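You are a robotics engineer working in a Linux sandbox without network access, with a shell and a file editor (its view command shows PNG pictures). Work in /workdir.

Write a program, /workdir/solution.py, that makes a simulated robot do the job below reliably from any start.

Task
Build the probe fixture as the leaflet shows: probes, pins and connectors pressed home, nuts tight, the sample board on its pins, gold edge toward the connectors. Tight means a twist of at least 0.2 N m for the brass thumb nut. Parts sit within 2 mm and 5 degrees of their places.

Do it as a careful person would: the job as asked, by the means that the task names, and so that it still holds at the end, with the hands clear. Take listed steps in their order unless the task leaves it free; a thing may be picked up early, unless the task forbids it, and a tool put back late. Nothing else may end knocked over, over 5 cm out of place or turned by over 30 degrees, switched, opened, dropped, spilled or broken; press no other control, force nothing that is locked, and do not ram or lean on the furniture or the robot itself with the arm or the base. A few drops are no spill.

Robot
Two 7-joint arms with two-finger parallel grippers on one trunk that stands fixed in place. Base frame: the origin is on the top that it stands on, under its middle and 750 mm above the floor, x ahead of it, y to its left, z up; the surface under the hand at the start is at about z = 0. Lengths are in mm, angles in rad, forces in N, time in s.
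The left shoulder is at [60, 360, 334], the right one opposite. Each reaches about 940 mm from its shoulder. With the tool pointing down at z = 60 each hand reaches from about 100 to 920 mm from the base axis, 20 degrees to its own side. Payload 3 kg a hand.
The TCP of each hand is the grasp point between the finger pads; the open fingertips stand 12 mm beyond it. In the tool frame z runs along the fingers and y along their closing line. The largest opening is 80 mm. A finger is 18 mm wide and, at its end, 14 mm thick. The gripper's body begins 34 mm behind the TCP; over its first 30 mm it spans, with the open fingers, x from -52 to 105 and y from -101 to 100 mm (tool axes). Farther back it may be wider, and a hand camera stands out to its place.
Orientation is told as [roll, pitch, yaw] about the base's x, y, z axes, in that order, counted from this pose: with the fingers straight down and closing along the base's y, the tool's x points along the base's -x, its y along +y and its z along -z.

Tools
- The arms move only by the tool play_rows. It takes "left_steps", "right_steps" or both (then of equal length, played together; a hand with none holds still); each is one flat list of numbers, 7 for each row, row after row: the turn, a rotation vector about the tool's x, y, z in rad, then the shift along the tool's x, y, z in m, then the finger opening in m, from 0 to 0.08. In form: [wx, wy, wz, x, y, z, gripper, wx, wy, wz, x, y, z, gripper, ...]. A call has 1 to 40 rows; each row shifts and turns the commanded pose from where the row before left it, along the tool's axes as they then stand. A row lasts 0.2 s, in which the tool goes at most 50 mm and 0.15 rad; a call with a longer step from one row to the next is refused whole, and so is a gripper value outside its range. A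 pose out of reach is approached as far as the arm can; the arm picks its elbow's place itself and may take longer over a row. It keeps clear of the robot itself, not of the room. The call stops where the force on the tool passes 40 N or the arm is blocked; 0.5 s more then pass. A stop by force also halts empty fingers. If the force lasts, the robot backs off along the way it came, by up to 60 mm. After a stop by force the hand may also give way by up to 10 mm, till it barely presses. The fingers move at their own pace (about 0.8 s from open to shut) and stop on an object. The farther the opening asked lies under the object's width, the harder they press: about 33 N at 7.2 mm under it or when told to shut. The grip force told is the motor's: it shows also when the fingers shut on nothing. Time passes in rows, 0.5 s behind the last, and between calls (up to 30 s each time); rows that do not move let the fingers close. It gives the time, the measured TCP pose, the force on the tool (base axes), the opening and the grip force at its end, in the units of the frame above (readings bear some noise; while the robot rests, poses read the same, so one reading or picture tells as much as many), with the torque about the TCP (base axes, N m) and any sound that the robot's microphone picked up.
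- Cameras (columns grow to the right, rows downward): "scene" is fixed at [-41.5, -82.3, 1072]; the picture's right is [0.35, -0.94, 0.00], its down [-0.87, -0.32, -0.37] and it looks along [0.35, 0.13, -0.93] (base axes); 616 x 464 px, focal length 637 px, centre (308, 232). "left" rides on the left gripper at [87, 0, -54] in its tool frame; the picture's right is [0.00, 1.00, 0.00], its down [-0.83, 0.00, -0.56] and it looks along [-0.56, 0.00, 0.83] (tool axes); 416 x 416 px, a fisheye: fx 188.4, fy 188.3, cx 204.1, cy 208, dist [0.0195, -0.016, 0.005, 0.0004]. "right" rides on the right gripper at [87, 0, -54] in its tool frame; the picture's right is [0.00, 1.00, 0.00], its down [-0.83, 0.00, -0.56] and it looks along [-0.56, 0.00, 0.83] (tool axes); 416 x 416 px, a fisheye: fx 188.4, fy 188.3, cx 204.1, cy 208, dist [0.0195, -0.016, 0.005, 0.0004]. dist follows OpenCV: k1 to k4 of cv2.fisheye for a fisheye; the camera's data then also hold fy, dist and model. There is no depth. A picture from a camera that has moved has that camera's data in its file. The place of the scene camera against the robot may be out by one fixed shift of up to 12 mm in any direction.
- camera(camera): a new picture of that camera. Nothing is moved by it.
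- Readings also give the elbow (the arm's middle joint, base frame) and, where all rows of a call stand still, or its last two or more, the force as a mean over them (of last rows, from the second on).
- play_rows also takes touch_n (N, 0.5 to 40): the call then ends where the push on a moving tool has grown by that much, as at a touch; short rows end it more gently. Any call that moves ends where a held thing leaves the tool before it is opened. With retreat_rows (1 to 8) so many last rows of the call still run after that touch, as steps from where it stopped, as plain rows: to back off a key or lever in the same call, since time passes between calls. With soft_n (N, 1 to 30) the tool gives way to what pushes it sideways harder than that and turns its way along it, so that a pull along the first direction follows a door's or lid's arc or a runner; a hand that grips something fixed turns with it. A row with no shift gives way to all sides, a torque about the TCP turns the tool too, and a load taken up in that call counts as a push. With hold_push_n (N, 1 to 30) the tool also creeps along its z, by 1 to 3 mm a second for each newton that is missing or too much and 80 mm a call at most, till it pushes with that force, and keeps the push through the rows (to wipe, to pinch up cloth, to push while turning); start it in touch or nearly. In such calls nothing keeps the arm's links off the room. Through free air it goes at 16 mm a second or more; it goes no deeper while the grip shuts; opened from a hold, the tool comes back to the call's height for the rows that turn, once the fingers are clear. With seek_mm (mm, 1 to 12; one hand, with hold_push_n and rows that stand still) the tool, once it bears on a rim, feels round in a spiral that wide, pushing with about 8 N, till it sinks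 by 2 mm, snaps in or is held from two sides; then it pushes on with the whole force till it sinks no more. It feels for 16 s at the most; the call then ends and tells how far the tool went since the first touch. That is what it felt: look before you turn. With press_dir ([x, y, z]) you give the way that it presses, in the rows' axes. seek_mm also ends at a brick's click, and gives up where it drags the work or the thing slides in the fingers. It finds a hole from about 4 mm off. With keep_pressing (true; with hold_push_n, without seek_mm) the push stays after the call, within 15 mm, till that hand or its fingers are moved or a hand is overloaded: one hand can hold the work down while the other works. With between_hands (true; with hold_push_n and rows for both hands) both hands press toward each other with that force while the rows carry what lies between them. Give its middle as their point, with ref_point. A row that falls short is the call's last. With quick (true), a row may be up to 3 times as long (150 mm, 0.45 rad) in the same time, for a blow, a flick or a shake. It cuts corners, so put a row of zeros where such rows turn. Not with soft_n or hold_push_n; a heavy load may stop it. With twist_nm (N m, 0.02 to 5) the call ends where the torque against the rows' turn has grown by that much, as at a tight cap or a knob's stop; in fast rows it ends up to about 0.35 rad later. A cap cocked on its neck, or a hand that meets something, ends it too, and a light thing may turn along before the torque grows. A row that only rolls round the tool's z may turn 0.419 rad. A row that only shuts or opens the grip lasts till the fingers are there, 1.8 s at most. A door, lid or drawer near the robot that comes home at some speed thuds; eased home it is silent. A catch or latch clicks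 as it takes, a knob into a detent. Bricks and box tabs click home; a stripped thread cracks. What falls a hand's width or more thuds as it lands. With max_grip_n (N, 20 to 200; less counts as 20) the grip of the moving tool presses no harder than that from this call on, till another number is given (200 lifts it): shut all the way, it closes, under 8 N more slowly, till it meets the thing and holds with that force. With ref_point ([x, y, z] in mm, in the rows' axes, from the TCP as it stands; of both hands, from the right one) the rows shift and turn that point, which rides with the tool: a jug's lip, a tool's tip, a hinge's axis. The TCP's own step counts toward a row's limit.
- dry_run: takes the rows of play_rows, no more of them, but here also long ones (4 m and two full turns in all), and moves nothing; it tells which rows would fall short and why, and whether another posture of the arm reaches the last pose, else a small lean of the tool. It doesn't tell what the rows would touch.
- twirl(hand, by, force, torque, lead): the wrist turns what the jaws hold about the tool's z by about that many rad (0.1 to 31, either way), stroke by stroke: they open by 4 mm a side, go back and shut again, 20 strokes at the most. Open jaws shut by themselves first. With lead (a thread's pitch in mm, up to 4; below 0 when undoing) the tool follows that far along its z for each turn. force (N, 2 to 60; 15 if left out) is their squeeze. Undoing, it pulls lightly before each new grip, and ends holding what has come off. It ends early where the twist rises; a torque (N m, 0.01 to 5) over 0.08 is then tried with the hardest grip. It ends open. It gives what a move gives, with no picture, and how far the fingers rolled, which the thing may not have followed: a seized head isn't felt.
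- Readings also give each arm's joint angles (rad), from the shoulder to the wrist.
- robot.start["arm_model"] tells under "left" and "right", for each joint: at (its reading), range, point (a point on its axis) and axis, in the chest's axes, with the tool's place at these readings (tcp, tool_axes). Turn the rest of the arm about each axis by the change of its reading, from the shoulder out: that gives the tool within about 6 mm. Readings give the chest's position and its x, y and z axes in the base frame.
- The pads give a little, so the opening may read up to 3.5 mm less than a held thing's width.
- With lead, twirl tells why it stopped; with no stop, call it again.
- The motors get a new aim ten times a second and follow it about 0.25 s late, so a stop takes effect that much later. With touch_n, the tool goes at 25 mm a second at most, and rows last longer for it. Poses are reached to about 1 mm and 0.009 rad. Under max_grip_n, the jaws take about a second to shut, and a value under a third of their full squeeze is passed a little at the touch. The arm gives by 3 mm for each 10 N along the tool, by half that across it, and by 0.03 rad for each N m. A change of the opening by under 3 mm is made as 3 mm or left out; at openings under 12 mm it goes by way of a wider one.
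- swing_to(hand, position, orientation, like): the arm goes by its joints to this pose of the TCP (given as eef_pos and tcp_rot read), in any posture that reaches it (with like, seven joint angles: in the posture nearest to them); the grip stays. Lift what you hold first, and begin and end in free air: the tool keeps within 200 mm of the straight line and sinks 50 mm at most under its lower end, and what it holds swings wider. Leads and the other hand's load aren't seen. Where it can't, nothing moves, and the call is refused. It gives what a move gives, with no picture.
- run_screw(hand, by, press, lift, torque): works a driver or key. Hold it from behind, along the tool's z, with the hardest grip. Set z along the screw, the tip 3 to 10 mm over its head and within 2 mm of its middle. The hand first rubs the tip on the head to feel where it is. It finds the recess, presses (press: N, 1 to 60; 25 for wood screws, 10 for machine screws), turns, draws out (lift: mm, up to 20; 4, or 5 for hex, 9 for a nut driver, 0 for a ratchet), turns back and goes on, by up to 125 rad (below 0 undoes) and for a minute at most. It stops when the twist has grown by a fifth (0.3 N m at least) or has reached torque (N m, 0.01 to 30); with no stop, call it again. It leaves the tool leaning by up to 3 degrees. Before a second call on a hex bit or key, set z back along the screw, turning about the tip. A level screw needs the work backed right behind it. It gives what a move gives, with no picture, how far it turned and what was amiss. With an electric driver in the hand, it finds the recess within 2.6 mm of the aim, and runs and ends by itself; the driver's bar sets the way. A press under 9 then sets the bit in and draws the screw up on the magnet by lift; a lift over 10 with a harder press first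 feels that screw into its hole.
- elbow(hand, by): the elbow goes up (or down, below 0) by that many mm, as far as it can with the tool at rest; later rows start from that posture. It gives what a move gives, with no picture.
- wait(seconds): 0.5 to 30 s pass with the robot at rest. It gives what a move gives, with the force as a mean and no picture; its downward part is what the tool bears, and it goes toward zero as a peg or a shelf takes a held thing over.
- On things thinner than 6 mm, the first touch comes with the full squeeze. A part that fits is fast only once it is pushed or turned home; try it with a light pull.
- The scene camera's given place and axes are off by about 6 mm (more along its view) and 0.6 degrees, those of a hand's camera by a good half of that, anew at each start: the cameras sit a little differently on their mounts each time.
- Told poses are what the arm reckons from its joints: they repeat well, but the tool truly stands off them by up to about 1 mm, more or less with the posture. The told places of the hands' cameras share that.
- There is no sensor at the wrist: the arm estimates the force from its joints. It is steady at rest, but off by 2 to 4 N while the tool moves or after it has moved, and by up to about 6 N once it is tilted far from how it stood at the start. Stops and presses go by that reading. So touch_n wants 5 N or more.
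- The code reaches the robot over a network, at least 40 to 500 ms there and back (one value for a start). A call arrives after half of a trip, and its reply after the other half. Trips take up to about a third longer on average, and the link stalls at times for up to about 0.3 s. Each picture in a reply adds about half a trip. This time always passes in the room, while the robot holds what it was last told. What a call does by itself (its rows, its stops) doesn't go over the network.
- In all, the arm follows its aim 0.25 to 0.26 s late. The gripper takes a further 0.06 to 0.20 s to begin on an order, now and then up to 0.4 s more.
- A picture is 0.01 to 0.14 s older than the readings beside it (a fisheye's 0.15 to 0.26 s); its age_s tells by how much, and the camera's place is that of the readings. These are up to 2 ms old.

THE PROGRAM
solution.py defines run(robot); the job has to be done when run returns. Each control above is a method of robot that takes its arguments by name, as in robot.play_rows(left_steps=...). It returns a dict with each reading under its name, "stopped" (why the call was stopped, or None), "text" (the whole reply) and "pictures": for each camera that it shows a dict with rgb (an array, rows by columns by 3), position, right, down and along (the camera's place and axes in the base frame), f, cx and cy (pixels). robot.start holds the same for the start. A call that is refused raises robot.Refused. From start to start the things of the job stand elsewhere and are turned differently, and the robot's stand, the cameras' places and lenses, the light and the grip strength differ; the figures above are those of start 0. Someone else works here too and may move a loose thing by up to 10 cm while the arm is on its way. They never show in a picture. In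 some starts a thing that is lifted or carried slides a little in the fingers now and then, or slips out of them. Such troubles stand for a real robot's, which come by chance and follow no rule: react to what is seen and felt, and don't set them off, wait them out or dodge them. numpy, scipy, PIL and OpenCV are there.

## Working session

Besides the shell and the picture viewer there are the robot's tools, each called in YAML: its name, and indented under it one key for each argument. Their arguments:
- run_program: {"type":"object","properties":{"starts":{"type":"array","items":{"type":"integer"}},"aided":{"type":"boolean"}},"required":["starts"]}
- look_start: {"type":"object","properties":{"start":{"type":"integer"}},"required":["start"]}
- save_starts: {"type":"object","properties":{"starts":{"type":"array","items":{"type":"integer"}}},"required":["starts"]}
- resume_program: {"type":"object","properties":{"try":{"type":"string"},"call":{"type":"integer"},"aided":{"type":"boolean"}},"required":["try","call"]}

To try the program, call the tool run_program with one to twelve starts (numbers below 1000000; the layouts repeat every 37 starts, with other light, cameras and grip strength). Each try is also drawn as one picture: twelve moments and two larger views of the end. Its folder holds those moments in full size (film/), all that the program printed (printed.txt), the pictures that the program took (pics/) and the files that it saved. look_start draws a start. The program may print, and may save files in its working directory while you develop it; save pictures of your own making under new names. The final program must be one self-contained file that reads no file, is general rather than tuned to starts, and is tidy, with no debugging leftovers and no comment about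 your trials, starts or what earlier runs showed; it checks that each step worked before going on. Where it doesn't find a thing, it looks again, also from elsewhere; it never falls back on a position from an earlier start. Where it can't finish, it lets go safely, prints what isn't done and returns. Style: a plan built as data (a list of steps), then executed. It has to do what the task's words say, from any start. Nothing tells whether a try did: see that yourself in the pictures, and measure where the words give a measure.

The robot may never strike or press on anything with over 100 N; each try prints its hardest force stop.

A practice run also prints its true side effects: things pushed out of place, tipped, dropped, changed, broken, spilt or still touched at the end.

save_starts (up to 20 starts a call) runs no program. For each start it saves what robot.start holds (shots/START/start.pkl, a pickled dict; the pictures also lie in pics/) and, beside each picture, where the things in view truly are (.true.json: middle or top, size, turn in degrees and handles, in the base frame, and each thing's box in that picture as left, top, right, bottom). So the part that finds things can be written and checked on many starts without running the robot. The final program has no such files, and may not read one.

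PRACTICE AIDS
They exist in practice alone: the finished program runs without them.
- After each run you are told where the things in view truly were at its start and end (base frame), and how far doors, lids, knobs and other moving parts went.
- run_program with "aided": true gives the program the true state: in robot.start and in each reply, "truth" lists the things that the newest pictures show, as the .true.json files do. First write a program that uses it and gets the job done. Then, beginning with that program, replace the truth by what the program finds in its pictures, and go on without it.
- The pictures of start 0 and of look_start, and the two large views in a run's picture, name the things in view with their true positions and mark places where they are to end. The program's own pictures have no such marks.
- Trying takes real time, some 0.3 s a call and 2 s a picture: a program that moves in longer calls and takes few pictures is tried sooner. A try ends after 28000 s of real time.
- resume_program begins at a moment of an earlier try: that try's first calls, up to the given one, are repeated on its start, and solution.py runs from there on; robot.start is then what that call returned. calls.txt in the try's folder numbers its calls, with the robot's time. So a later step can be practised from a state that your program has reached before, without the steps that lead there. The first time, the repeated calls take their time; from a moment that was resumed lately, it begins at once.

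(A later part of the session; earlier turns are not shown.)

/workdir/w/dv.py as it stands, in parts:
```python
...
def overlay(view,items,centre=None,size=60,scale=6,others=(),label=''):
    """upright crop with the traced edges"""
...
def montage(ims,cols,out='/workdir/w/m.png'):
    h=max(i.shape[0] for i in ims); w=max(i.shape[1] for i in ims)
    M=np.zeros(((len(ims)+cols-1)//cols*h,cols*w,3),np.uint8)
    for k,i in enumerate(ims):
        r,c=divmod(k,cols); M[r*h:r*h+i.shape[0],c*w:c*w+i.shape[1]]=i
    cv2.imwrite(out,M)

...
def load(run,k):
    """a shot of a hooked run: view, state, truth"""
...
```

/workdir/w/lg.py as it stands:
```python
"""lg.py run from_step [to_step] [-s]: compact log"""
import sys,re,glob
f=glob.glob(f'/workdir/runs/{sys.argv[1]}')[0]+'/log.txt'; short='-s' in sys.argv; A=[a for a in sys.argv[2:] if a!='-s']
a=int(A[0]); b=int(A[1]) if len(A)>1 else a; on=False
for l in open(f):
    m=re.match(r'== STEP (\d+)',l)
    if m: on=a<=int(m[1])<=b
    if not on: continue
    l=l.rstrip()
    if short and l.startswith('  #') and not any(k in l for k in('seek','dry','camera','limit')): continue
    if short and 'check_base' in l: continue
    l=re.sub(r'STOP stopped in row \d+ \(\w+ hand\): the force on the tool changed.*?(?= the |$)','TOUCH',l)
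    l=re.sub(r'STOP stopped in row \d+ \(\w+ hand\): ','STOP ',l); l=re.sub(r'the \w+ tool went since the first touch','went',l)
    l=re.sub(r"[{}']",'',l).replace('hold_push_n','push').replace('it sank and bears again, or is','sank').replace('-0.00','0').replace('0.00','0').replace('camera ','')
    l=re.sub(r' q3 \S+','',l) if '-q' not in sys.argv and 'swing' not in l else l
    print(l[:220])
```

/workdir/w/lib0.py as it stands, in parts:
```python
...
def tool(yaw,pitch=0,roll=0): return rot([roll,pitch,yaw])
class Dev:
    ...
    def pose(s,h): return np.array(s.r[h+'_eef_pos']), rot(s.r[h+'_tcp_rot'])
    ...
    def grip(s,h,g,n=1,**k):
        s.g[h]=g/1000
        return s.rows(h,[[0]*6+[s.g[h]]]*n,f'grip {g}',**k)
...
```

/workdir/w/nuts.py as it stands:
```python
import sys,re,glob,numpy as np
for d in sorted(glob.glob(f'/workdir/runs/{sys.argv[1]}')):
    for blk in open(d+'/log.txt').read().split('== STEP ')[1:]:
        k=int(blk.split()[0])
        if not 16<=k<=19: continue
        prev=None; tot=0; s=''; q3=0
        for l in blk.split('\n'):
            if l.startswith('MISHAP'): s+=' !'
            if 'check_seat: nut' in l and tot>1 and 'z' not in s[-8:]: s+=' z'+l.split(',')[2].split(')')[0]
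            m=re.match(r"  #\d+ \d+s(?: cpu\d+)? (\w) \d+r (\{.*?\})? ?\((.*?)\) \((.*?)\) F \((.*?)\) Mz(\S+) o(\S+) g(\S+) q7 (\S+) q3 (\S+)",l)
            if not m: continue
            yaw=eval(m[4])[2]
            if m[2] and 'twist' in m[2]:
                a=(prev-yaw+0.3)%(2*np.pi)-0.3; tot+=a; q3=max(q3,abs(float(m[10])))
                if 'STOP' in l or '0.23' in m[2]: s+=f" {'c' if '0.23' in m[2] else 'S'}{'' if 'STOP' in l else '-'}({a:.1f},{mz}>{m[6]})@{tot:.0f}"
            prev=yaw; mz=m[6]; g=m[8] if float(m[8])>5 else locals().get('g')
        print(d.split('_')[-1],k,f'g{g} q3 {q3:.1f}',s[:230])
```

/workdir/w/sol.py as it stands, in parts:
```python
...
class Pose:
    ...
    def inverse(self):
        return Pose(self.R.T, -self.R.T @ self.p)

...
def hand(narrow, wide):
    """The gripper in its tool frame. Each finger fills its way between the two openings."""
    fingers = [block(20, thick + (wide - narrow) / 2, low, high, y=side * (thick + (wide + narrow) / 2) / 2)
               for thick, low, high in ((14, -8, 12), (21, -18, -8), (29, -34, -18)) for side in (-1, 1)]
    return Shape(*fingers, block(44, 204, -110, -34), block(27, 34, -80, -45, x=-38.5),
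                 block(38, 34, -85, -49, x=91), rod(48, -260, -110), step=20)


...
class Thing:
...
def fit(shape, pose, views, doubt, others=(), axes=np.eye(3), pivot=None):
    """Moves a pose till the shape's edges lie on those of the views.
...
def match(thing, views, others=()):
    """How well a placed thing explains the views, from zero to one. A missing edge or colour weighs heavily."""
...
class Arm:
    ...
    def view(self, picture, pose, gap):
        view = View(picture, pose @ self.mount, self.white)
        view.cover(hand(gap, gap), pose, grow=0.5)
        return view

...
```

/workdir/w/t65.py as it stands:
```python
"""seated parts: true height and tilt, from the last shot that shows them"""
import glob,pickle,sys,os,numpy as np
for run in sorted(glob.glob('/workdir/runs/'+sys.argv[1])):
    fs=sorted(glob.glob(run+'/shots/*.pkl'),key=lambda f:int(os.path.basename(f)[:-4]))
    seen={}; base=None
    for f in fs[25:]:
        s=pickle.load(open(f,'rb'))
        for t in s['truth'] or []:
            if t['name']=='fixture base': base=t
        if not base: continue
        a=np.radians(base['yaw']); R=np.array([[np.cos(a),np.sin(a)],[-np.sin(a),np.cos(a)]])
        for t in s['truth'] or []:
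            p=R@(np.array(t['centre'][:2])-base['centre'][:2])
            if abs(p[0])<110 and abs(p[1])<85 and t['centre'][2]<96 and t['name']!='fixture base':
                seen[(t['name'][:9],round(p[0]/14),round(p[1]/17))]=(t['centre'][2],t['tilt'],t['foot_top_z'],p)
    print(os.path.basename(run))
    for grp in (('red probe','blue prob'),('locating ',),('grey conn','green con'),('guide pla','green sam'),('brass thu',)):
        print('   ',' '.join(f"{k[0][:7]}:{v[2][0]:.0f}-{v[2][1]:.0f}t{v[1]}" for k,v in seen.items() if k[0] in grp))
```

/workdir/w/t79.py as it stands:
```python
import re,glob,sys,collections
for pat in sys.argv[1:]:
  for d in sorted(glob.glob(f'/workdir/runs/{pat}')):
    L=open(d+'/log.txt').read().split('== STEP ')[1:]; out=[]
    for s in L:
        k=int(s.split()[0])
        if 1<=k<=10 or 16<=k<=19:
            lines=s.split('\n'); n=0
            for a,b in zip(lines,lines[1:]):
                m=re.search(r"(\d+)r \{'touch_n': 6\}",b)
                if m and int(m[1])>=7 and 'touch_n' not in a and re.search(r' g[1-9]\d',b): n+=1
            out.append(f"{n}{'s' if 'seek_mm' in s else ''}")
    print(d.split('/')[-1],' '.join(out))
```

```bash
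cd /workdir/w; python3 lg.py 033_start29 2 2 | cut -c1-150 | grep -v "^  #[0-9]* [0-9]*s . [234]r  " | head -130; python3 t79.py '033*'
```

```text
== STEP 2 the red probe at (28, 3) after call 91 at 155s
WAY 1.8 red probe (287.9,-109.8,32.1) t0.0 y-87.4 | r c0.8 g0.6 w11 t0 z36 play13 | r c0.4 g0.6 w11 t0 z63 play7
  #93 163s l 27r  (258.2,740.8,341.1) (0,0,0.01) F (-1,-1,-1) Mz-0.19 o18.0 g0 q7 -1.04
  #94 165s r 1r  (259.9,-740.3,339.7) (0,0,0) F (2,0,-1) Mz0.08 o24.2 g0 q7 -0.79
  #95 167s r swing_to hand: right, position: [260.2, -739.9, 340.1], orientation: [0.0, 0.0, 0.0], like: [-1.0863183977578734, -0.494, -0.0, 2.417, -0
  #97 173s r 27r  (287.1,-109.7,160.1) (0,0,0.83) F (1,2,2) Mz0.30 o24.2 g0 q7 -0.40
  #98 176s r 5r touch_n: 12 (287.4,-110.3,91.2) (0,0,0.83) F (-0,-0,-0) Mz0.21 o24.2 g0 q7 -0.09
  #99 176s right shot 21
   grasp: red probe 0.52 (287.7,-111.1,32.0) t0.0 y47.5 TRUE (289,-110,32) t0 y-90
  #100 178s r 4r touch_n: 6 (287.4,-111.1,69.8) (0,0,0.83) F (-1,1,1) Mz0.24 o24.2 g0 q7 0.44
  #101 180s r 5r touch_n: 6 (287.7,-111.3,36.9) (0,0,0.83) F (0,0,1) Mz0.15 o24.2 g0 q7 0.76
  #102 181s r 1r  (287.7,-111.3,36.9) (0,0,0.83) F (0,-0,1) Mz0.15 o9.9 g27 q7 0.76
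  #105 186s r swing_to hand: right, position: [287.7104446577963, -111.11533491522945, 160.0], orientation: [0023518214262746584, 004635266641794811, 
  #107 190s r 14r  (261.8,137.1,160.3) (0,-0.01,2.04) F (0,-1,-0) Mz0.18 o9.9 g27 q7 -0.69
  #108 190s right shot 22
HOLD (261.8,137.3,155.5) t0.3 y116.9 TRUE (261,139,155) t0 y-21 tcp in part (-0.2,0.1,27.4) lean (0.0,-0.0) best 0.32
   check_base: base 0.64 (289.2,145.6,39.5) t0.0 y-167.5 TRUE (289,146,40) t0 y-168
  #109 192s r 5r  (262.4,136.5,82.2) (0,0,2.05) F (-0,1,-0) Mz0.33 o9.9 g27 q7 -0.59
  #110 192s right shot 23
HOLD (262.5,136.7,79.8) t0.2 y117.4 TRUE (262,138,77) t0 y-20 tcp in part (-0.2,0.2,25.0) lean (-0.0,-0.0) best 0.32
   check_base: base 0.54 (288.7,146.1,39.9) t0.0 y-167.6 TRUE (289,146,40) t0 y-168
  #112 195s r 9r touch_n: 6 (262.1,137.2,71.7) (0,0,2.05) F (-1,0,2) Mz0.18 o9.9 g27 q7 -0.57 TOUCH
  #114 197s r 9r touch_n: 6 (262.1,136.5,72.1) (0,0,2.05) F (-1,1,1) Mz0.12 o9.9 g27 q7 -0.57 TOUCH
  #116 200s r 9r touch_n: 6 (261.5,137.2,71.1) (0,0.01,2.05) F (0,0,1) Mz0.09 o9.9 g27 q7 -0.56 TOUCH
  #118 202s r 9r touch_n: 6 (262.1,135.5,73.3) (0,0,2.05) F (-0,3,3) Mz-0.07 o9.9 g27 q7 -0.57 TOUCH
  #120 204s r 9r touch_n: 6 (261.1,138.5,73.0) (0,0,2.05) F (0,1,1) Mz0.15 o9.9 g27 q7 -0.56 TOUCH
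  #122 207s r 9r touch_n: 6 (263.7,136.1,73.3) (0.01,0,2.05) F (-0,3,1) Mz0.20 o9.9 g27 q7 -0.58 TOUCH
  #124 209s r 9r touch_n: 6 (260.5,135.5,73.1) (0,-0.01,2.05) F (-1,0,1) Mz0.17 o9.9 g27 q7 -0.57 TOUCH
  #126 212s r 9r touch_n: 6 (261.6,138.8,72.5) (0,0,2.05) F (-2,2,0) Mz0.06 o9.9 g27 q7 -0.56 TOUCH
  #128 214s r 9r touch_n: 6 (261.9,136.8,72.6) (0.01,0,2.05) F (1,2,-1) Mz0.29 o9.9 g27 q7 -0.57 TOUCH
  #130 217s r 9r touch_n: 6 (261.8,137.1,72.5) (0,0,2.05) F (0,-0,-1) Mz0.23 o9.9 g27 q7 -0.56 TOUCH
  #133 219s right shot 24
HOLD (261.3,136.8,77.5) t0.3 y117.5 TRUE (261,139,76) t11 y-19 tcp in part (-0.2,0.2,25.0) lean (-0.0,-0.0) best 0.31
   check_base: base 0.54 (288.8,146.5,39.9) t0.0 y-167.6 TRUE (289,146,40) t0 y-168
  #135 221s r 9r touch_n: 6 (261.5,136.9,72.5) (0,0,2.05) F (1,4,2) Mz0.37 o9.9 g27 q7 -0.57 TOUCH
  #137 224s r 9r touch_n: 6 (262.1,137.7,72.3) (-0.01,0,2.05) F (-1,2,3) Mz0.28 o9.9 g27 q7 -0.56 TOUCH
  #139 226s r 9r touch_n: 6 (262.3,136.7,72.5) (0,0,2.05) F (1,1,-0) Mz0.14 o9.9 g27 q7 -0.57 TOUCH
  #141 229s r 9r touch_n: 6 (261.9,138.3,71.9) (0,0,2.04) F (0,2,-0) Mz0.20 o9.9 g27 q7 -0.56 TOUCH
  #143 231s r 9r touch_n: 6 (260.9,137.5,72.3) (-0.01,0,2.05) F (-0,0,1) Mz0.08 o9.9 g27 q7 -0.56 TOUCH
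  #145 234s r 9r touch_n: 6 (262.8,136.0,72.4) (0,0,2.05) F (0,2,-2) Mz0.10 o9.9 g26 q7 -0.57 TOUCH
  #147 236s r 9r touch_n: 6 (260.7,138.5,71.6) (-0.01,0,2.04) F (-3,3,1) Mz0.11 o9.9 g26 q7 -0.55 TOUCH
  #149 239s r 9r touch_n: 6 (263.0,137.3,72.2) (0,0,2.05) F (-2,2,2) Mz0.15 o9.9 g27 q7 -0.57 TOUCH
  #151 241s r 9r touch_n: 6 (261.9,135.7,72.5) (0,0,2.05) F (1,0,1) Mz0.24 o9.9 g27 q7 -0.57 TOUCH
  #153 244s r 9r touch_n: 6 (260.6,138.9,71.3) (-0.01,0,2.04) F (-1,0,1) Mz0.03 o9.9 g27 q7 -0.55 TOUCH
  #154 247s r 15r touch_n: 21 (259.8,141.4,68.5) (-0.01,-0.01,2.05) F (-0,3,4) Mz-0.02 o9.9 g26 q7 -0.55 STOP the force on the tool change
  #155 253s r 8r push: 17, seek_mm: 4 (264.8,139.8,62.2) (-0.01,0,2.05) F (-1,2,-0) Mz-0.04 o9.9 g27 q7 -0.55 STOP it sank and bears again, or i went:
  #159 256s right shot 25
HOLD (261.9,138.0,77.9) t0.2 y117.4 TRUE (260,142,77) t43 y-9 tcp in part (-0.2,0.2,25.0) lean (-0.0,-0.0) best 0.25
   check_base: base 0.55 (288.6,146.2,39.9) t0.0 y-167.7 TRUE (289,146,40) t0 y-168
  #161 260s r 9r touch_n: 6 (261.7,137.0,61.8) (0,0,2.05) F (0,3,1) Mz0.15 o9.9 g27 q7 -0.55 TOUCH
  #162 262s r 7r touch_n: 21 (261.8,137.0,61.7) (0,0.01,2.05) F (-0,-0,15) Mz0.14 o9.9 g27 q7 -0.54
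  #163 275s r 8r push: 17, seek_mm: 6 (262.3,125.3,58.0) (-0.03,-0.02,2.07) F (0,2,3) Mz0.21 o9.9 g27 q7 -0.55 STOP it sank and bears again, or i went
DO set_down
  #167 281s r 14r  (141.6,-36.9,73.9) (0,0,2.61) F (-0,2,0) Mz0.03 o9.9 g27 q7 -1.11
  #168 286s r 19r touch_n: 6 (141.7,-36.7,21.8) (0,0,2.61) F (1,1,2) Mz0.42 o9.9 g27 q7 -0.62
  #169 287s r 1r  (141.7,-36.7,21.7) (0,0,2.62) F (-0,1,2) Mz0.23 o17.7 g0 q7 -0.63
MISHAP the red probe didnt go home
DO hunt
  #172 291s r swing_to hand: right, position: [141.71003901356943, -36.701945841652005, 159.91136061220377], orientation: [0.0, 0.0, 2.617993877991494
  #174 294s r 11r  (298.2,140.6,150.5) (0,0,2.62) F (0,0,1) Mz0.18 o80.0 g0 q7 -1.40
  #175 294s right shot 26
  #177 298s r 17r  (282.8,136.0,149.8) (0,0,1.05) F (-1,0,2) Mz0.23 o80.0 g0 q7 0.12
  #178 298s right shot 27
NOTE base 0.61 (288.6,145.9,39.0) t0.0 y-167.6 TRUE (289,146,40) t0 y-168
DO hunt
  #180 302s r 12r  (146.8,-28.3,110.3) (0,0,1.05) F (1,2,1) Mz0.26 o80.0 g0 q7 0.24
  #181 302s right shot 28
  #183 307s r 20r  (133.0,-31.4,109.9) (0,0,2.62) F (-0,1,1) Mz0.14 o80.0 g0 q7 -1.23
  #184 307s right shot 29
NOTE red probe 0.54 (132.6,-30.6,5.8) t90.0 y149.2 TRUE (132,-31,5) t90 y60
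WAY 1.8 red probe (242.0,-110.3,31.9) t0.0 y-89.8 | r c1.1 g0.6 w11 t0 z36 play13 | r c0.1 g0.6 w11 t0 z62 play7
  #186 313s r 12r  (242.0,-110.8,159.5) (0,0,1.84) F (-2,1,-1) Mz0.14 o23.6 g0 q7 -0.81
  #187 316s r 5r touch_n: 12 (242.1,-110.8,91.1) (0,0,1.84) F (-1,-0,-0) Mz0.06 o23.6 g0 q7 -0.85
  #188 316s right shot 30
   grasp: red probe 0.57 (243.0,-109.9,31.8) t0.0 y105.2 TRUE (243,-110,32) t0 y-90
  #189 318s r 4r touch_n: 6 (243.7,-111.0,69.1) (0,0,1.84) F (0,-0,1) Mz0.29 o23.6 g0 q7 -0.94
  #190 320s r 5r touch_n: 6 (242.8,-110.9,36.7) (0,0,1.84) F (-1,1,0) Mz0 o23.6 g0 q7 -1.14
  #191 321s r 1r  (242.7,-110.9,36.7) (0,0,1.84) F (-1,1,0) Mz-0.01 o9.9 g26 q7 -1.14
  #194 326s r 13r  (262.2,136.0,159.8) (0,0,2.05) F (-1,1,2) Mz0.05 o9.9 g27 q7 -0.92
  #195 326s right shot 31
HOLD (261.9,136.9,155.1) t0.2 y117.3 TRUE (262,137,155) t0 y-78 tcp in part (-0.9,0.1,27.3) lean (-0.0,0.0) best 0.37
   check_base: base 0.61 (288.8,145.6,39.4) t0.0 y-167.6 TRUE (289,146,40) t0 y-168
  #196 328s r 5r  (262.6,135.6,81.9) (0,0,2.05) F (0,0,2) Mz0.09 o9.9 g27 q7 -0.98
  #197 328s right shot 32
HOLD (262.3,136.6,77.4) t0.2 y117.3 TRUE (263,136,77) t0 y-78 tcp in part (-1.0,0.2,27.1) lean (-0.0,-0.0) best 0.35
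   check_base: base 0.57 (288.6,146.4,39.9) t0.0 y-167.6 TRUE (289,146,40) t0 y-168
  #199 331s r 9r touch_n: 6 (262.6,136.2,69.0) (0,0,2.05) F (0,2,1) Mz0.08 o9.9 g27 q7 -0.99 TOUCH
  #200 334s r 12r touch_n: 21 (262.4,136.5,63.3) (0,0,2.05) F (-2,-1,12) Mz0.12 o9.9 g27 q7 -0.99  heard: snap
  #202 336s r 1r  (262.4,136.5,63.3) (0,0,2.05) F (-2,2,1) Mz0.11 o17.7 g0 q7 -0.99
  #204 338s right shot 33
   check_base: base 0.63 (288.6,146.0,39.4) t0.0 y-167.6 TRUE (289,146,40) t0 y-168
   as_seen: red probe 0.57 (261.9,137.1,58.4) t0.1 y117.4 TRUE (262,137,59) t0 y-78
   as_seen: red probe 0.41 (262.0,137.0,60.2) t0.0 y117.4 TRUE (262,137,59) t0 y-78
   as_seen: red probe 0.18 (261.9,137.1,66.2) t0.1 y117.4 TRUE (262,137,59) t0 y-78
033_start28 16s 2 1 1 1 1 1 1 2 2s 2 2 2 2
033_start29 3s 23s 1 1 2 2 1 1 2 3 2 2 2 2
033_start30 1 2 2 2 2 2 1 4 2 2 2 1 2
033_start31 1 2 1 1s 1 1 1 1 2 2 2 2 1 4
033_start32 1 1 1 1 1 1 1 1 2 2 2 2 2 2
033_start33 1 5 3 1 1 1 1 1 2s 2 2 2 1 2
033_start34 1 1s 1 1 1 4s 2 1 2 2 2 2 1 2
033_start35 5 1 1 2 1 1 1 1 2 2 2 1 2 2
```

```bash
cd /workdir/w; cat > t82.py <<'EOF'
from dv import *
ims=[]
for run,k,zs in (('033_start29',22,(27.4,25)),('033_start29',23,(27.4,25)),('033_start28',22,(23.4,19.8)),('033_start28',20,(26.8,24))):
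    s=load(run,k); th=s.held; fingers=[Thing(hand(s.grip.width+1,s.grip.width+1),s.tool)]
    base=s.tool@s.grip.pose.inverse()
    print(run,k,s.grip.pose.p.round(1),[ (round(z,1),round(match(replace(th,pose=fit(th.shape,base+(s.grip.pose.p[2]-z)*Z,[s.view.bare],[0,0,0,.2,.3,.01],fingers,s.tool.R,s.tool.p)),[s.view.bare],fingers),2)) for z in np.arange(18,30,1.)])
    for z in zs:
        po=base+(s.grip.pose.p[2]-z)*Z
        ims.append(overlay(s.view.bare,[(th.shape,po)],s.tool.p-8*Z,32,5,fingers,f'{run} {k} z{z}'))
montage(ims,4)
EOF
python3 t82.py | sed 's/np.float64//g'
```

```text
033_start29 22 [-0.1  0.  27.5] [((18.0), (0.05)), ((19.0), (0.07)), ((20.0), (0.12)), ((21.0), (0.13)), ((22.0), (0.14)), ((23.0), (0.15)), ((24.0), (0.24)), ((25.0), (0.33)), ((26.0), (0.33)), ((27.0), (0.3)), ((28.0), (0.25)), ((29.0), (0.23))]
033_start29 23 [-0.2  0.1 27.4] [((18.0), (0.08)), ((19.0), (0.08)), ((20.0), (0.12)), ((21.0), (0.14)), ((22.0), (0.15)), ((23.0), (0.21)), ((24.0), (0.23)), ((25.0), (0.32)), ((26.0), (0.32)), ((27.0), (0.29)), ((28.0), (0.26)), ((29.0), (0.23))]
033_start28 22 [-0.3 -0.  23.5] [((18.0), (0.28)), ((19.0), (0.32)), ((20.0), (0.35)), ((21.0), (0.3)), ((22.0), (0.25)), ((23.0), (0.28)), ((24.0), (0.23)), ((25.0), (0.22)), ((26.0), (0.22)), ((27.0), (0.13)), ((28.0), (0.12)), ((29.0), (0.1))]
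033_start28 20 [-0.2  0.  26.8] [((18.0), (0.04)), ((19.0), (0.05)), ((20.0), (0.09)), ((21.0), (0.13)), ((22.0), (0.12)), ((23.0), (0.14)), ((24.0), (0.21)), ((25.0), (0.32)), ((26.0), (0.37)), ((27.0), (0.35)), ((28.0), (0.29)), ((29.0), (0.24))]
```

View /workdir/w/m.png

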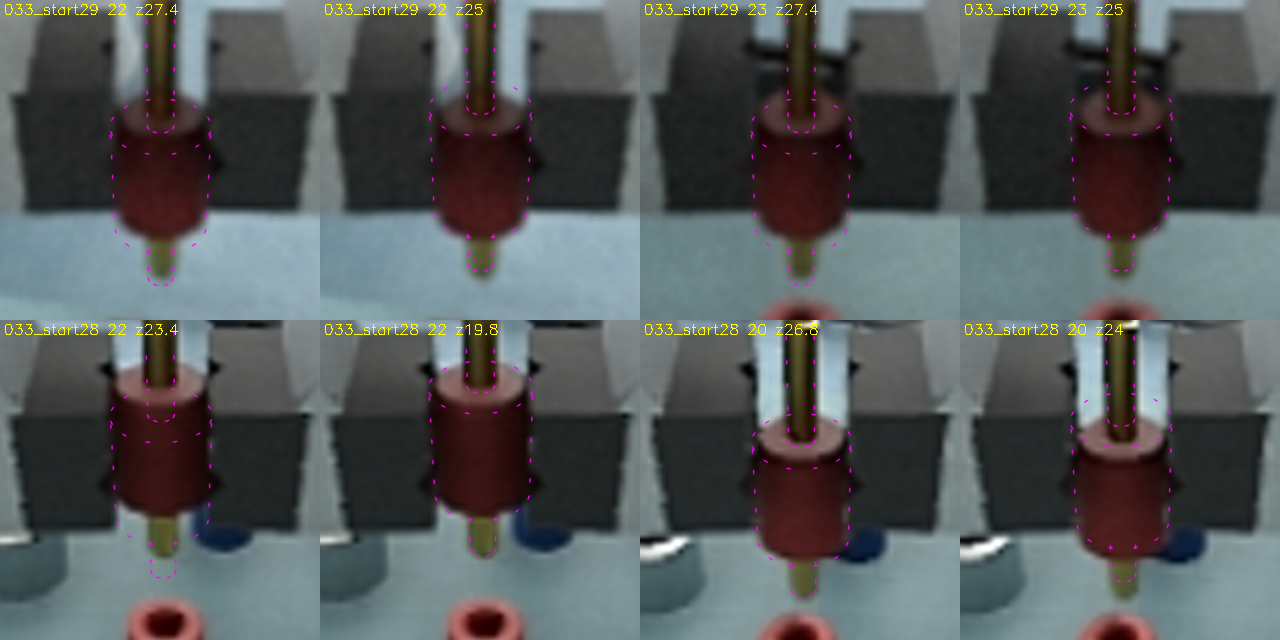

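```bash
cd /workdir/w; tail -22 /workdir/runs/033_start32/log.txt | cut -c1-420; echo; python3 lg.py 033_start35 19 19 | grep -v " 1r  \|11r  \|10r  " | cut -c1-170
```

```text
   check_base: base 0.52 (252.8,163.8,40.8) t0.0 y-149.4 TRUE (254,165,40) t0 y-150
  #720 1445s l 4r  (262.6,141.1,159.2) (-0.01,0.78,-2.62) F (-1,-1,-0) Mz-0.09 o27.3 g40 q7 -0.67 q3 0.36 
  #721 1446s l 3r  (261.8,141.6,122.1) (-0.01,0.78,-2.62) F (0,-1,0) Mz0.26 o27.3 g40 q7 -0.49 q3 0.39 
  #722 1446s camera left shot 104
HOLD (262.4,146.8,111.6) t0.3 y-149.5 TRUE (263,148,111) t1 y-150 tcp in part (3.2,4.2,19.7) lean (0.2,44.7) best 0.44
  #723 1449s l 3r  (262.0,141.6,116.3) (-0.01,0.78,-2.62) F (-0,-1,0) Mz0.13 o27.3 g40 q7 -0.46 q3 0.39 
  #724 1451s l 9r {'touch_n': 6} (263.1,141.6,102.7) (-0.01,0.78,-2.62) F (-1,-1,1) Mz-0.07 o27.3 g40 q7 -0.40 q3 0.39 STOP stopped in row 9 (left hand): the force on the tool changed 
  #725 1452s l 1r  (263.1,141.6,102.7) (-0.01,0.78,-2.62) F (-0,-1,0) Mz-0.06 o34.1 g0 q7 -0.40 q3 0.39 
  #726 1454s l 4r  (262.4,141.5,152.6) (-0.01,0.78,-2.62) F (-1,-1,0) Mz-0.10 o34.1 g0 q7 -0.64 q3 0.38 
  #727 1454s camera left shot 105
   check_base: base 0.26 (253.9,164.0,41.1) t0.0 y-149.5 TRUE (254,165,40) t0 y-150
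   check_base: base 0.26 (254.1,164.2,41.1) t0.0 y-149.6 TRUE (254,165,40) t0 y-150
   check_base: base 0.16 (257.0,165.8,41.1) t0.0 y-147.9 TRUE (254,165,40) t0 y-150
   as_seen: board 0.57 (263.9,146.7,92.0) t0.1 y-149.5 TRUE (264,148,92) t0 y-150
   as_seen: board 0.57 (263.8,146.7,92.4) t0.1 y-149.5 TRUE (264,148,92) t0 y-150
   as_seen: board 0.56 (263.7,146.6,93.3) t0.1 y-149.5 TRUE (264,148,92) t0 y-150
  #728 1454s dry left hand would fall short: row 3, 4, 5, 6, 7, 8, 9, 10, 11 (row 3: the arm would meet the robot's body; short by 35.0 mm and 0.14 rad; another posture of the arm reaches the last pose)
  #729 1456s l 1r  (262.4,141.9,159.7) (-0.01,0.78,-2.62) F (-1,-0,-0) Mz-0.21 o34.1 g0 q7 -0.67 q3 0.38 
  REFUSED swing_to it found no way there; nothing moved
  #730 1458s l 30r  (313.2,203.3,188.2) (0.29,0.59,-2.12) F (0,-1,0) Mz-0.01 o34.1 g0 q7 -0.44 q3 -0.65  left hand out of reach, approached as far as the arm can: row 6 (row 6: the arm would meet the robot's body; short by 3.0 mm and 0.017 rad)
MISHAP the left arm fell short
END at 1458s, 730 calls, 106 shots, cpu 127 mem 413

== STEP 19 the nut at (-86, 58) after call 634 at 1196s
WAY 2.9 nut (156.1,-175.7,8.3) t0.0 y-5.8 | l c1.3 g0.0 w25 t0 z16 play13 | l c1.6 g0.0 w25 t0 z85 play7
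  #636 1204s r 34r  (264.7,-740.5,341.3) (0,0,0) F (-1,-2,2) Mz-0.34 o31.6 g0 q7 -0.81
  #638 1212s l 34r  (155.2,-175.2,156.9) (0,0,-1.41) F (-1,3,-1) Mz0.03 o37.8 g0 q7 -0.53
  #639 1216s l 6r touch_n: 12 (156.3,-175.3,70.3) (0,0.01,-1.41) F (0,1,0) Mz0.06 o37.8 g0 q7 -0.55
  #640 1216s left shot 95
   grasp: nut 0.68 (156.3,-175.4,8.3) t0.0 y-82.0
  #641 1218s l 4r touch_n: 6 (156.5,-175.5,48.3) (0,0.01,-1.43) F (-0,0,-1) Mz-0.04 o37.8 g0 q7 -0.57
  #642 1221s l 5r touch_n: 6 (156.5,-175.1,15.3) (0,0.01,-1.43) F (-1,1,1) Mz0.12 o37.8 g0 q7 -0.58
  #644 1223s l 4r  (156.7,-174.8,45.8) (0,0.01,-1.43) F (-0,-0,-3) Mz-0.07 o24.5 g39 q7 -0.55
  #645 1225s l 3r  (156.1,-174.7,158.7) (0,0.01,-1.43) F (-1,0,-2) Mz-0.01 o24.5 g39 q7 -0.37
  REFUSED swing_to it found no way there; nothing moved
  #647 1229s l 16r  (343.9,229.8,161.3) (0,0,-0.36) F (-1,-1,-1) Mz0.03 o24.5 g39 q7 0.68
  #648 1229s left shot 96
HOLD (344.3,229.6,154.5) t0.2 y-20.7 tcp in part (-0.5,0.0,14.5) lean (0.0,-0.0) best 0.66
   check_base: base 0.65 (278.0,149.9,41.2) t0.0 y-95.8 TRUE (278,150,40) t0 y-96
  #649 1231s l 4r  (343.7,230.3,103.5) (0,0,-0.36) F (0,0,1) Mz0.11 o24.5 g39 q7 0.66
  #650 1231s left shot 97
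HOLD (344.1,230.0,96.7) t0.2 y-20.8 tcp in part (-0.5,0.1,14.5) lean (0.0,-0.0) best 0.49
   check_base: base 0.57 (277.9,150.0,41.3) t0.0 y-95.8 TRUE (278,150,40) t0 y-96
  #651 1232s l 3r  (343.7,230.3,97.5) (0,0,-0.36) F (0,0,1) Mz-0.05 o24.5 g39 q7 0.65
  #652 1235s l 8r touch_n: 6 (343.7,229.9,92.0) (0,0.01,-0.36) F (-0,0,0) Mz0.01 o24.5 g39 q7 0.61 TOUCH
  #653 1237s l 9r  (345.4,229.5,91.3) (0,0.01,2.92) F (-1,-2,-1) Mz-0.12 o24.5 g39 q7 -2.38
  #654 1238s l 7r touch_n: 6 (345.4,229.5,91.3) (0,0.01,2.92) F (-2,-1,-1) Mz-0.11 o24.5 g40 q7 -2.37 TOUCH
  #656 1241s l 4r  (345.1,229.8,141.1) (0,0.01,2.92) F (-1,-1,-1) Mz-0.02 o31.6 g0 q7 -2.32
  #657 1241s left shot 98
   check_base: base 0.54 (278.1,150.7,41.5) t0.0 y-95.8 TRUE (278,150,40) t0 y-96
   as_seen: nut 0.59 (344.5,229.8,83.8) t0.1 y-20.7
   as_seen: nut 0.21 (344.7,230.5,86.6) t0.0 y-20.8
   as_seen: nut 0.20 (344.1,230.1,93.6) t0.0 y-20.8
  #659 1246s l swing_to hand: left, position: [345.4, 229.5, 160.0], orientation: [020000000000000018, 09000000000000119, 2.9220000000000006], like: [0.42844687147537464,
  #661 1254s l 32r  (373.1,270.0,81.6) (0.51,0.06,0.02) F (-2,-0,1) Mz-0.29 o34.7 g0 q7 1.19
  #662 1254s left shot 99
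   check_base: base 0.16 (278.2,150.0,40.9) t0.0 y-95.7 TRUE (278,150,40) t0 y-96
   check_base: base 0.12 (272.0,150.6,40.9) t0.0 y-95.6 TRUE (278,150,40) t0 y-96
   check_base: base 0.04 (278.6,155.6,41.0) t0.0 y-96.7 TRUE (278,150,40) t0 y-96
  #663 1255s l 6r touch_n: 6 (368.6,263.9,83.6) (0.42,0.04,0.06) F (-1,-1,-1) Mz-0.29 o34.7 g0 q7 1.15 TOUCH
  #664 1256s l 6r touch_n: 6 (367.9,263.0,83.4) (0.40,0.04,0.07) F (1,-2,-0) Mz-0.09 o34.7 g0 q7 1.15 TOUCH
  #666 1259s l 4r  (367.6,262.9,133.4) (0.40,0.04,0.07) F (-1,-1,-1) Mz-0.18 o41.5 g0 q7 0.62
  #667 1259s left shot 100
   check_base: base 0.46 (278.3,150.1,41.0) t0.0 y-95.5 TRUE (278,150,40) t0 y-96
   as_seen: nut 0.61 (344.1,229.6,84.9) t0.1 y-20.4
   as_seen: nut 0.61 (344.0,229.6,85.2) t0.1 y-20.4
   as_seen: nut 0.16 (344.1,230.0,90.4) t0.0 y-20.5
MISHAP the nut doesnt get tight
  #669 1263s l swing_to hand: left, position: [367.9, 263.0, 160.0], orientation: [0.4010000000000001, 0.037000000000000144, 0.066], like: [0.30480634407027374, -0.377, 0
  #672 1266s left shot 101
   check_base: base 0.66 (278.0,150.6,41.2) t0.0 y-95.5 TRUE (278,150,40) t0 y-96
  #673 1269s l 4r touch_n: 6 (343.9,230.8,92.4) (0,0,0.26) F (-1,1,1) Mz0.06 o34.7 g0 q7 0.62
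  #674 1270s l 4r  (343.9,230.8,92.4) (0,0,0.26) F (-1,1,1) Mz0.06 o34.7 g0 q7 0.62
  #676 1274s l 9r twist_nm: 0.3 (344.1,230.2,92.2) (0,0,-2.94) F (1,-2,0) Mz-0.05 o24.5 g39 q7 -2.48
  #679 1281s l 9r twist_nm: 0.3 (344.0,230.0,91.6) (0,0,-2.95) F (-1,-6,2) Mz-0.01 o24.5 g39 q7 -2.50
  #682 1288s l 9r twist_nm: 0.3 (344.0,230.1,90.5) (0,0,-2.94) F (0,-6,-2) Mz0.03 o24.8 g39 q7 -2.50
  #685 1296s l 9r twist_nm: 0.3 (344.3,230.1,89.0) (0,0,-2.94) F (1,1,2) Mz0.01 o25.1 g39 q7 -2.51
  #688 1302s l 9r twist_nm: 0.3 (344.3,230.3,88.7) (0,0,-2.94) F (0,1,1) Mz-0.02 o25.1 g39 q7 -2.49
  #691 1309s l 9r twist_nm: 0.3 (344.3,230.5,88.3) (0,0,-2.94) F (-1,-1,-1) Mz0.08 o25.1 g39 q7 -2.49
  #694 1316s l 9r twist_nm: 0.3 (344.3,230.2,87.5) (0,0,-2.94) F (-0,-0,3) Mz-0.10 o25.1 g39 q7 -2.51
  #697 1323s l 9r twist_nm: 0.3 (344.2,230.4,86.3) (0,0,-2.94) F (0,-1,-0) Mz-0.03 o24.8 g39 q7 -2.51
  #700 1330s l 9r twist_nm: 0.3 (344.2,230.6,85.1) (0,0,-2.94) F (-1,0,-0) Mz0.04 o24.8 g39 q7 -2.52
  #703 1337s l 9r twist_nm: 0.3 (344.3,230.6,84.9) (0,0,-2.94) F (-1,2,-0) Mz0 o24.5 g39 q7 -2.52
  #706 1344s l 9r twist_nm: 0.3 (344.2,230.6,84.3) (0,0,-2.94) F (-1,0,1) Mz-0.05 o24.5 g39 q7 -2.51
  #709 1350s l 9r twist_nm: 0.3 (344.0,231.1,84.5) (0,0.01,-0.72) F (2,3,-1) Mz-0.10 o25.4 g39 q7 -0.31 STOP the torque grew by the amount
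  #712 1355s l 7r twist_nm: 0.23 (343.5,231.8,84.3) (0,0,0.19) F (0,-2,-0) Mz0.10 o24.5 g39 q7 0.58 STOP the torque grew by the amount
  #713 1356s l 4r  (344.0,230.8,84.8) (0,0,0.26) F (1,-1,0) Mz0.08 o34.4 g0 q7 0.65
  #715 1359s l 7r twist_nm: 0.23 (343.7,232.0,84.4) (0,0,0.19) F (0,-1,0) Mz-0.15 o24.5 g39 q7 0.58 STOP the torque grew by the amount
  #716 1361s l 4r  (344.0,231.0,84.4) (0,0,0.27) F (0,0,1) Mz-0.06 o35.6 g0 q7 0.67
  #718 1364s l 7r  (343.9,231.7,85.3) (0,0.01,-0.33) F (-1,2,0) Mz0.09 o24.5 g39 q7 0.06
  #720 1366s l 4r  (343.5,230.5,134.8) (0,0.01,-0.34) F (-0,0,-2) Mz-0.01 o31.6 g0 q7 0.01
```

```bash
cd /workdir/w; grep -h -B3 -A2 "force on the tool passed" /workdir/runs/033_start3[235]/log.txt | cut -c1-200; python3 nuts.py '033*'; python3 t65.py '033*'
```

```text
HOLD (263.1,149.2,112.8) t0.3 y-149.4 TRUE (263,150,111) t0 y30 tcp in part (0.0,45.0,17.7) lean (-0.1,-0.1) best 0.65
  #423 807s l 3r  (285.8,110.5,115.1) (0.00,0.01,0.53) F (1,-1,-3) Mz0.10 o9.6 g40 q7 1.10 q3 0.88 
  #424 809s l 10r {'touch_n': 6} (286.2,110.1,90.4) (0.00,0.01,0.53) F (2,-2,-3) Mz-0.16 o9.6 g40 q7 1.29 q3 0.96 STOP stopped in row 9 (left hand): the force on the tool changed 
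  #425 812s l 8r {'hold_push_n': 10, 'seek_mm': 3} (286.4,110.1,83.1) (0.00,0.00,0.53) F (3,-2,-2) Mz-0.09 o9.6 g40 q7 1.44 q3 0.94 STOP stopped in row 8 (left hand): the force on the tool passed i th
  #426 813s l 1r  (286.9,109.3,82.6) (0.00,0.00,0.53) F (2,-1,0) Mz-0.25 o17.7 g0 q7 1.46 q3 0.93 
  #427 815s l 4r  (287.2,109.6,132.9) (0.00,0.00,0.53) F (1,-0,-2) Mz-0.22 o17.7 g0 q7 1.02 q3 0.90 
--
  #721 1307s l 7r {'twist_nm': 0.23} (373.5,299.5,85.1) (0.00,0.00,-0.08) F (0,3,1) Mz0.16 o25.1 g27 q7 0.10 q3 0.13 
  #722 1311s l 11r  (373.6,298.4,85.1) (0.00,0.00,0.51) F (-0,-1,-1) Mz-0.11 o35.2 g0 q7 0.69 q3 0.15 
  #723 1312s l 1r  (373.1,299.1,84.7) (0.00,0.00,0.52) F (-3,0,1) Mz0.01 o24.9 g27 q7 0.69 q3 0.15 
  #724 1313s l 9r {'twist_nm': 0.3} (372.9,299.9,84.8) (0.00,0.01,0.17) F (-3,0,1) Mz-0.11 o24.9 g27 q7 0.35 q3 0.14 STOP stopped in row 3 (left hand): the force on the tool passed i
  #725 1315s l 4r  (373.7,297.7,84.8) (-0.00,0.00,0.52) F (0,-1,-0) Mz-0.14 o35.0 g0 q7 0.69 q3 0.15 
  #726 1316s l 1r  (372.7,299.5,84.6) (-0.00,0.00,0.53) F (-2,8,2) Mz-0.10 o24.9 g27 q7 0.69 q3 0.15 
--
  #416 751s camera left shot 78
HOLD (297.6,148.6,112.0) t0.1 y84.0 TRUE (297,149,111) t1 y-96 tcp in part (0.1,44.9,19.3) lean (-0.0,-14.4) best 0.66
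  #417 753s l 3r  (252.4,152.2,116.2) (-0.00,0.25,-1.68) F (-1,0,-1) Mz0.00 o9.9 g39 q7 -0.80 q3 0.82 
  #418 756s l 10r {'touch_n': 6} (252.8,152.6,84.4) (-0.00,0.26,-1.67) F (-1,0,-1) Mz-0.04 o9.9 g39 q7 -0.59 q3 0.95 STOP stopped in row 10 (left hand): the force on the tool passed 
  #419 758s l 1r  (252.9,152.6,84.2) (-0.00,0.26,-1.67) F (-1,0,0) Mz-0.12 o17.7 g0 q7 -0.59 q3 0.95 
  #420 759s l 4r  (252.8,152.5,134.2) (-0.00,0.26,-1.67) F (-1,0,-0) Mz-0.05 o17.7 g0 q7 -0.85 q3 0.77 
--
   as_seen: nut 0.21 (344.7,230.5,86.6) t0.0 y-20.8
   as_seen: nut 0.20 (344.1,230.1,93.6) t0.0 y-20.8
  #658 1244s l 1r  (344.7,229.4,160.0) (0.00,0.01,2.92) F (-1,-0,-0) Mz-0.02 o34.7 g0 q7 -2.34 q3 2.07 
  #659 1246s l swing_to {'hand': 'left', 'position': [345.4, 229.5, 160.0], 'orientation': [0.0020000000000000018, 0.009000000000000119, 2.9220000000000006], 'like': [0.42844687147537464, 0.625, 0.0, 
  #661 1254s l 32r  (373.1,270.0,81.6) (0.51,0.06,0.02) F (-2,-0,1) Mz-0.29 o34.7 g0 q7 1.19 q3 1.12 
  #662 1254s camera left shot 99
start28 16 g25 q3 0.4  S(3.2,-0.12>-0.26)@35 c(0.0,-0.04>-0.14)@35 c(0.0,-0.20>-0.15)@35
start28 17 g25 q3 0.5  ! S(0.6,-0.08>0.12)@36 c(0.1,-0.22>-0.13)@36 c(0.1,-0.05>0.00)@36
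start28 18 g25 q3 0.8  S(3.0,-0.03>0.24)@35 c(0.2,0.13>-0.14)@35 c(0.2,0.03>-0.09)@36
start28 19 g25 q3 0.4  S(1.2,-0.13>-0.07)@36 c(0.2,-0.06>-0.15)@36 c(0.2,-0.08>-0.08)@37
start29 16 g27 q3 1.1  S(0.1,-0.16>0.15)@35 c-(0.6,0.08>-0.22)@36 S(1.4,-0.18>-0.13)@37 c(0.2,-0.09>-0.14)@38 c(0.1,-0.08>-0.24)@38
start29 17 g27 q3 1.3  S(3.2,-0.22>0.11)@10 c-(0.6,-0.26>-0.32)@10 S(0.0,0.17>0.06)@39 c-(0.6,-0.01>0.17)@40 S(1.1,-0.19>0.02)@41 c(0.0,-0.01>-0.15)@41 c(0.0,0.09>0.05)@41
start29 18 g27 q3 0.8  S(0.6,0.03>0.02)@36 c(0.1,-0.01>0.12)@36 c(0.1,-0.13>0.19)@36
start29 19 g27 q3 0.6  S(2.8,0.03>0.31)@6 c-(0.6,0.22>0.23)@7 S(1.7,-0.01>0.03)@12 c-(0.6,0.02>0.17)@12 S(3.2,0.01>0.09)@15 c-(0.6,0.23>-0.08)@16 S(1.7,-0.07>0.26)@24 c-(0.6,0.20>0.20)@25 S(1.2,0.14>0.10)@35 c(0.1,0.09>0.14)@36 c(0.2,0.22>0.21)@36
start30 16 g29 q3 0.4  S(0.2,-0.02>-0.26)@35 c(0.3,-0.12>0.00)@36 c(0.2,-0.24>-0.01)@36
start30 17 g29 q3 0.4  S(2.0,0.02>0.30)@36 c(0.2,0.13>0.08)@36 c(0.2,0.01>-0.18)@36
start30 18 g29 q3 0.0  ! !
start31 16 g35 q3 0.7  S(0.8,0.07>0.05)@36 c(0.2,-0.07>-0.15)@36 c(0.1,-0.14>-0.28)@36
start31 17 g35 q3 0.5  S(3.2,-0.02>-0.27)@35 c(0.0,0.03>-0.02)@35 c(0.1,-0.09>-0.19)@35
start31 18 g35 q3 0.7  S(0.4,-0.06>-0.20)@36 c(0.0,0.15>-0.09)@36 c(0.0,-0.05>0.05)@36
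start31 19 g27 q3 0.0  ! ! !
start32 16 g40 q3 0.5  S(3.0,-0.10>-0.20)@35 c(0.0,0.18>0.08)@35 c(0.5,0.01>0.12)@36
start32 17 g40 q3 0.4  S(0.5,0.04>-0.08)@36 c(0.4,0.11>-0.05)@36 c(0.0,0.00>-0.17)@36
start32 18 g40 q3 0.4  S(0.5,0.07>0.28)@36 c(0.0,-0.03>-0.06)@36 c(0.0,0.08>-0.16)@36
start32 19 g40 q3 0.5  S(2.8,-0.13>0.16)@35 c(0.1,-0.13>-0.16)@35 c(0.1,-0.13>-0.17)@35
start33 16 g27 q3 0.6  ! S(0.4,0.07>0.06)@39 c(0.4,0.15>-0.13)@39 c(0.1,0.16>0.00)@39
start33 17 g27 q3 0.5  S(0.6,0.20>0.15)@36 c(0.3,0.09>-0.05)@36 c(0.1,0.23>0.10)@36
start33 18 g28 q3 0.4  S(0.8,-0.11>0.13)@14 c-(0.6,0.06>0.18)@14 S(2.2,-0.02>0.10)@16 c-(0.6,0.24>0.33)@17 S(2.0,0.20>0.43)@35 c(0.1,0.14>-0.07)@35 c(0.0,0.27>0.08)@35
start33 19 g27 q3 0.3  S(3.0,-0.29>0.01)@35 c(0.0,-0.11>-0.25)@35 c-(0.6,0.07>-0.11)@36 S(2.7,-0.08>0.09)@38 c(0.0,-0.07>0.08)@38 c-(0.6,0.12>-0.01)@39 S(0.1,0.07>0.22)@39 c-(0.6,0.27>0.16)@40 S(0.3,0.01>-0.11)@40 c(0.0,-0.10>0.03)@40 c(0.0,-0.15>-0.12
start34 16 g25 q3 0.2  c(0.0,-0.03>-0.15)@45 c(0.3,0.16>-0.24)@45 c(0.3,0.22>0.29)@45
start34 17 g25 q3 0.7  S(0.6,0.01>-0.02)@42 c(0.0,0.08>0.07)@42 c(0.5,0.00>-0.07)@43
start34 18 g25 q3 0.8  S(1.6,-0.10>-0.01)@38 c(0.1,0.01>0.12)@38 c(0.0,0.04>-0.05)@38
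start34 19 g25 q3 0.4  S(1.2,-0.01>-0.08)@43 c(0.1,0.06>0.06)@43 c(0.1,0.03>-0.05)@43
start35 16 g38 q3 0.6  S(0.1,-0.38>-0.04)@35 c(0.2,-0.18>-0.24)@35 c(0.2,-0.21>-0.42)@36
start35 17 g39 q3 0.4  S(2.9,-0.25>-0.22)@35 c(0.4,-0.07>-0.44)@35 c(0.0,-0.21>-0.16)@35
start35 18 g39 q3 0.5  S(0.1,-0.27>-0.24)@35 c(0.1,-0.16>-0.51)@35 c(0.1,-0.31>-0.33)@36
start35 19 g39 q3 0.2  ! S(1.0,-0.05>-0.10)@36 c(0.1,-0.13>0.10)@36 c(0.1,-0.08>-0.15)@36
033_start28
    red pro:36-82t0 red pro:36-82t0 red pro:36-82t0 blue pr:36-82t0 blue pr:36-82t0 blue pr:36-82t0
    locatin:36-94t1 locatin:36-94t1
    grey co:37-65t0
    guide p:63-82t0 green s:83-101t1
    
033_start29
    red pro:36-82t0 red pro:36-82t0 red pro:36-82t0 blue pr:36-82t0 blue pr:36-82t0 blue pr:36-82t0
    locatin:36-94t0 locatin:36-94t0
    grey co:37-65t0
    guide p:63-82t0 green s:83-100t0
    
033_start30
    red pro:36-82t0 red pro:36-82t0 red pro:36-82t0 blue pr:36-82t0 blue pr:36-82t0 blue pr:36-82t0
    locatin:36-94t0 locatin:36-94t0
    grey co:37-65t0
    guide p:63-82t0
    
033_start31
    red pro:36-82t0 red pro:36-82t0 red pro:36-82t0 blue pr:36-82t0 blue pr:36-82t0 blue pr:36-82t0
    locatin:37-94t0 locatin:36-94t0
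    grey co:37-65t0
    guide p:63-82t0
    
033_start32
    red pro:36-82t0 red pro:36-82t0 red pro:36-82t0 blue pr:36-82t0 blue pr:36-82t0 blue pr:36-82t0
    locatin:36-94t0 locatin:36-94t0
    grey co:37-65t0
    guide p:63-82t0 green s:83-101t0
    
033_start33
    red pro:36-82t0 red pro:36-82t0 red pro:36-82t0 blue pr:36-82t0 blue pr:36-82t0 blue pr:36-82t0
    locatin:36-94t0 locatin:36-94t1
    grey co:37-65t0
    guide p:63-82t0 green s:83-101t0
    
033_start34
    red pro:36-82t0 red pro:36-82t0 red pro:36-82t0 blue pr:36-82t0 blue pr:36-82t0 blue pr:36-82t0
    locatin:36-94t1 locatin:36-94t0
    grey co:37-65t0 green c:37-65t0
    guide p:63-82t0 green s:82-101t1
    brass t:69-84t0 brass t:69-84t0 brass t:69-84t0
033_start35
    red pro:36-82t0 red pro:36-82t0 red pro:36-82t0 blue pr:36-82t0 blue pr:36-82t0 blue pr:36-82t0
    locatin:36-94t1 locatin:36-94t1
    grey co:37-65t0 green c:37-65t0
    guide p:63-82t0 green s:83-101t0
    
```

```bash
cd /workdir/w; grep -n "#65[3-9]\|#66[0-9]\|#67[0-2]" /workdir/runs/033_start35/log.txt | cut -c1-520; sed -n 657,663p /workdir/runs/033_start35/calls.txt | cut -c1-400; ls /workdir/runs/033_start35
```

```text
820:  #653 1237s l 9r  (345.4,229.5,91.3) (0.00,0.01,2.92) F (-1,-2,-1) Mz-0.12 o24.5 g39 q7 -2.38 q3 1.68 
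821:  #654 1238s l 7r {'touch_n': 6} (345.4,229.5,91.3) (0.00,0.01,2.92) F (-2,-1,-1) Mz-0.11 o24.5 g40 q7 -2.37 q3 1.68 STOP stopped in row 2 (left hand): the force on the tool changed 
822:  #655 1240s l 1r  (345.4,229.5,91.3) (0.00,0.01,2.92) F (-1,-0,-1) Mz-0.11 o31.6 g0 q7 -2.37 q3 1.68 
823:  #656 1241s l 4r  (345.1,229.8,141.1) (0.00,0.01,2.92) F (-1,-1,-1) Mz-0.02 o31.6 g0 q7 -2.32 q3 1.99 
824:  #657 1241s camera left shot 98
829:  #658 1244s l 1r  (344.7,229.4,160.0) (0.00,0.01,2.92) F (-1,-0,-0) Mz-0.02 o34.7 g0 q7 -2.34 q3 2.07 
830:  #659 1246s l swing_to {'hand': 'left', 'position': [345.4, 229.5, 160.0], 'orientation': [0.0020000000000000018, 0.009000000000000119, 2.9220000000000006], 'like': [0.42844687147537464, 0.625, 0.0, 2.934, -0.871, 0.735, -2.932747435767962]} (375.7,252.7,113.6) (-0.42,-0.28,2.72) F (-1,-1,-0) Mz-0.15 o34.7 g0 q7 -2.52 q3 1.52 STOP stopped (left hand): the force on the tool passed its limit 
831:  #661 1254s l 32r  (373.1,270.0,81.6) (0.51,0.06,0.02) F (-2,-0,1) Mz-0.29 o34.7 g0 q7 1.19 q3 1.12 
832:  #662 1254s camera left shot 99
836:  #663 1255s l 6r {'touch_n': 6} (368.6,263.9,83.6) (0.42,0.04,0.06) F (-1,-1,-1) Mz-0.29 o34.7 g0 q7 1.15 q3 1.18 STOP stopped in row 2 (left hand): the force on the tool changed 
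837:  #664 1256s l 6r {'touch_n': 6} (367.9,263.0,83.4) (0.40,0.04,0.07) F (1,-2,-0) Mz-0.09 o34.7 g0 q7 1.15 q3 1.19 STOP stopped in row 1 (left hand): the force on the tool changed 
838:  #665 1258s l 1r  (368.1,263.0,83.4) (0.40,0.04,0.07) F (1,-2,0) Mz-0.12 o41.5 g0 q7 1.15 q3 1.19 
839:  #666 1259s l 4r  (367.6,262.9,133.4) (0.40,0.04,0.07) F (-1,-1,-1) Mz-0.18 o41.5 g0 q7 0.62 q3 1.10 
840:  #667 1259s camera left shot 100
846:  #668 1261s l 1r  (367.9,263.1,159.9) (0.40,0.04,0.07) F (-2,-1,-2) Mz-0.17 o34.7 g0 q7 0.53 q3 0.99 
847:  #669 1263s l swing_to {'hand': 'left', 'position': [367.9, 263.0, 160.0], 'orientation': [0.4010000000000001, 0.037000000000000144, 0.066], 'like': [0.30480634407027374, -0.377, 0.0, 2.82, -0.021, 0.771, 0.3632859880849866]} (367.9,262.9,160.0) (0.41,0.04,0.07) F (-1,-0,0) Mz-0.11 o34.7 g0 q7 0.76 q3 0.40 
848:  #671 1266s l 11r  (344.0,230.1,122.3) (-0.00,0.00,0.26) F (0,0,1) Mz0.12 o34.7 g0 q7 0.59 q3 0.23 
849:  #672 1266s camera left shot 101
657 1241.6 s camera
658 1243.7 s play_rows
659 1246.2 s swing_to
660 1246.4 s dry_run
661 1253.5 s play_rows
662 1253.8 s camera
663 1255.4 s play_rows
calls.txt
film
film.png
log.txt
pics
printed.txt
shots
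solution.py
states
```

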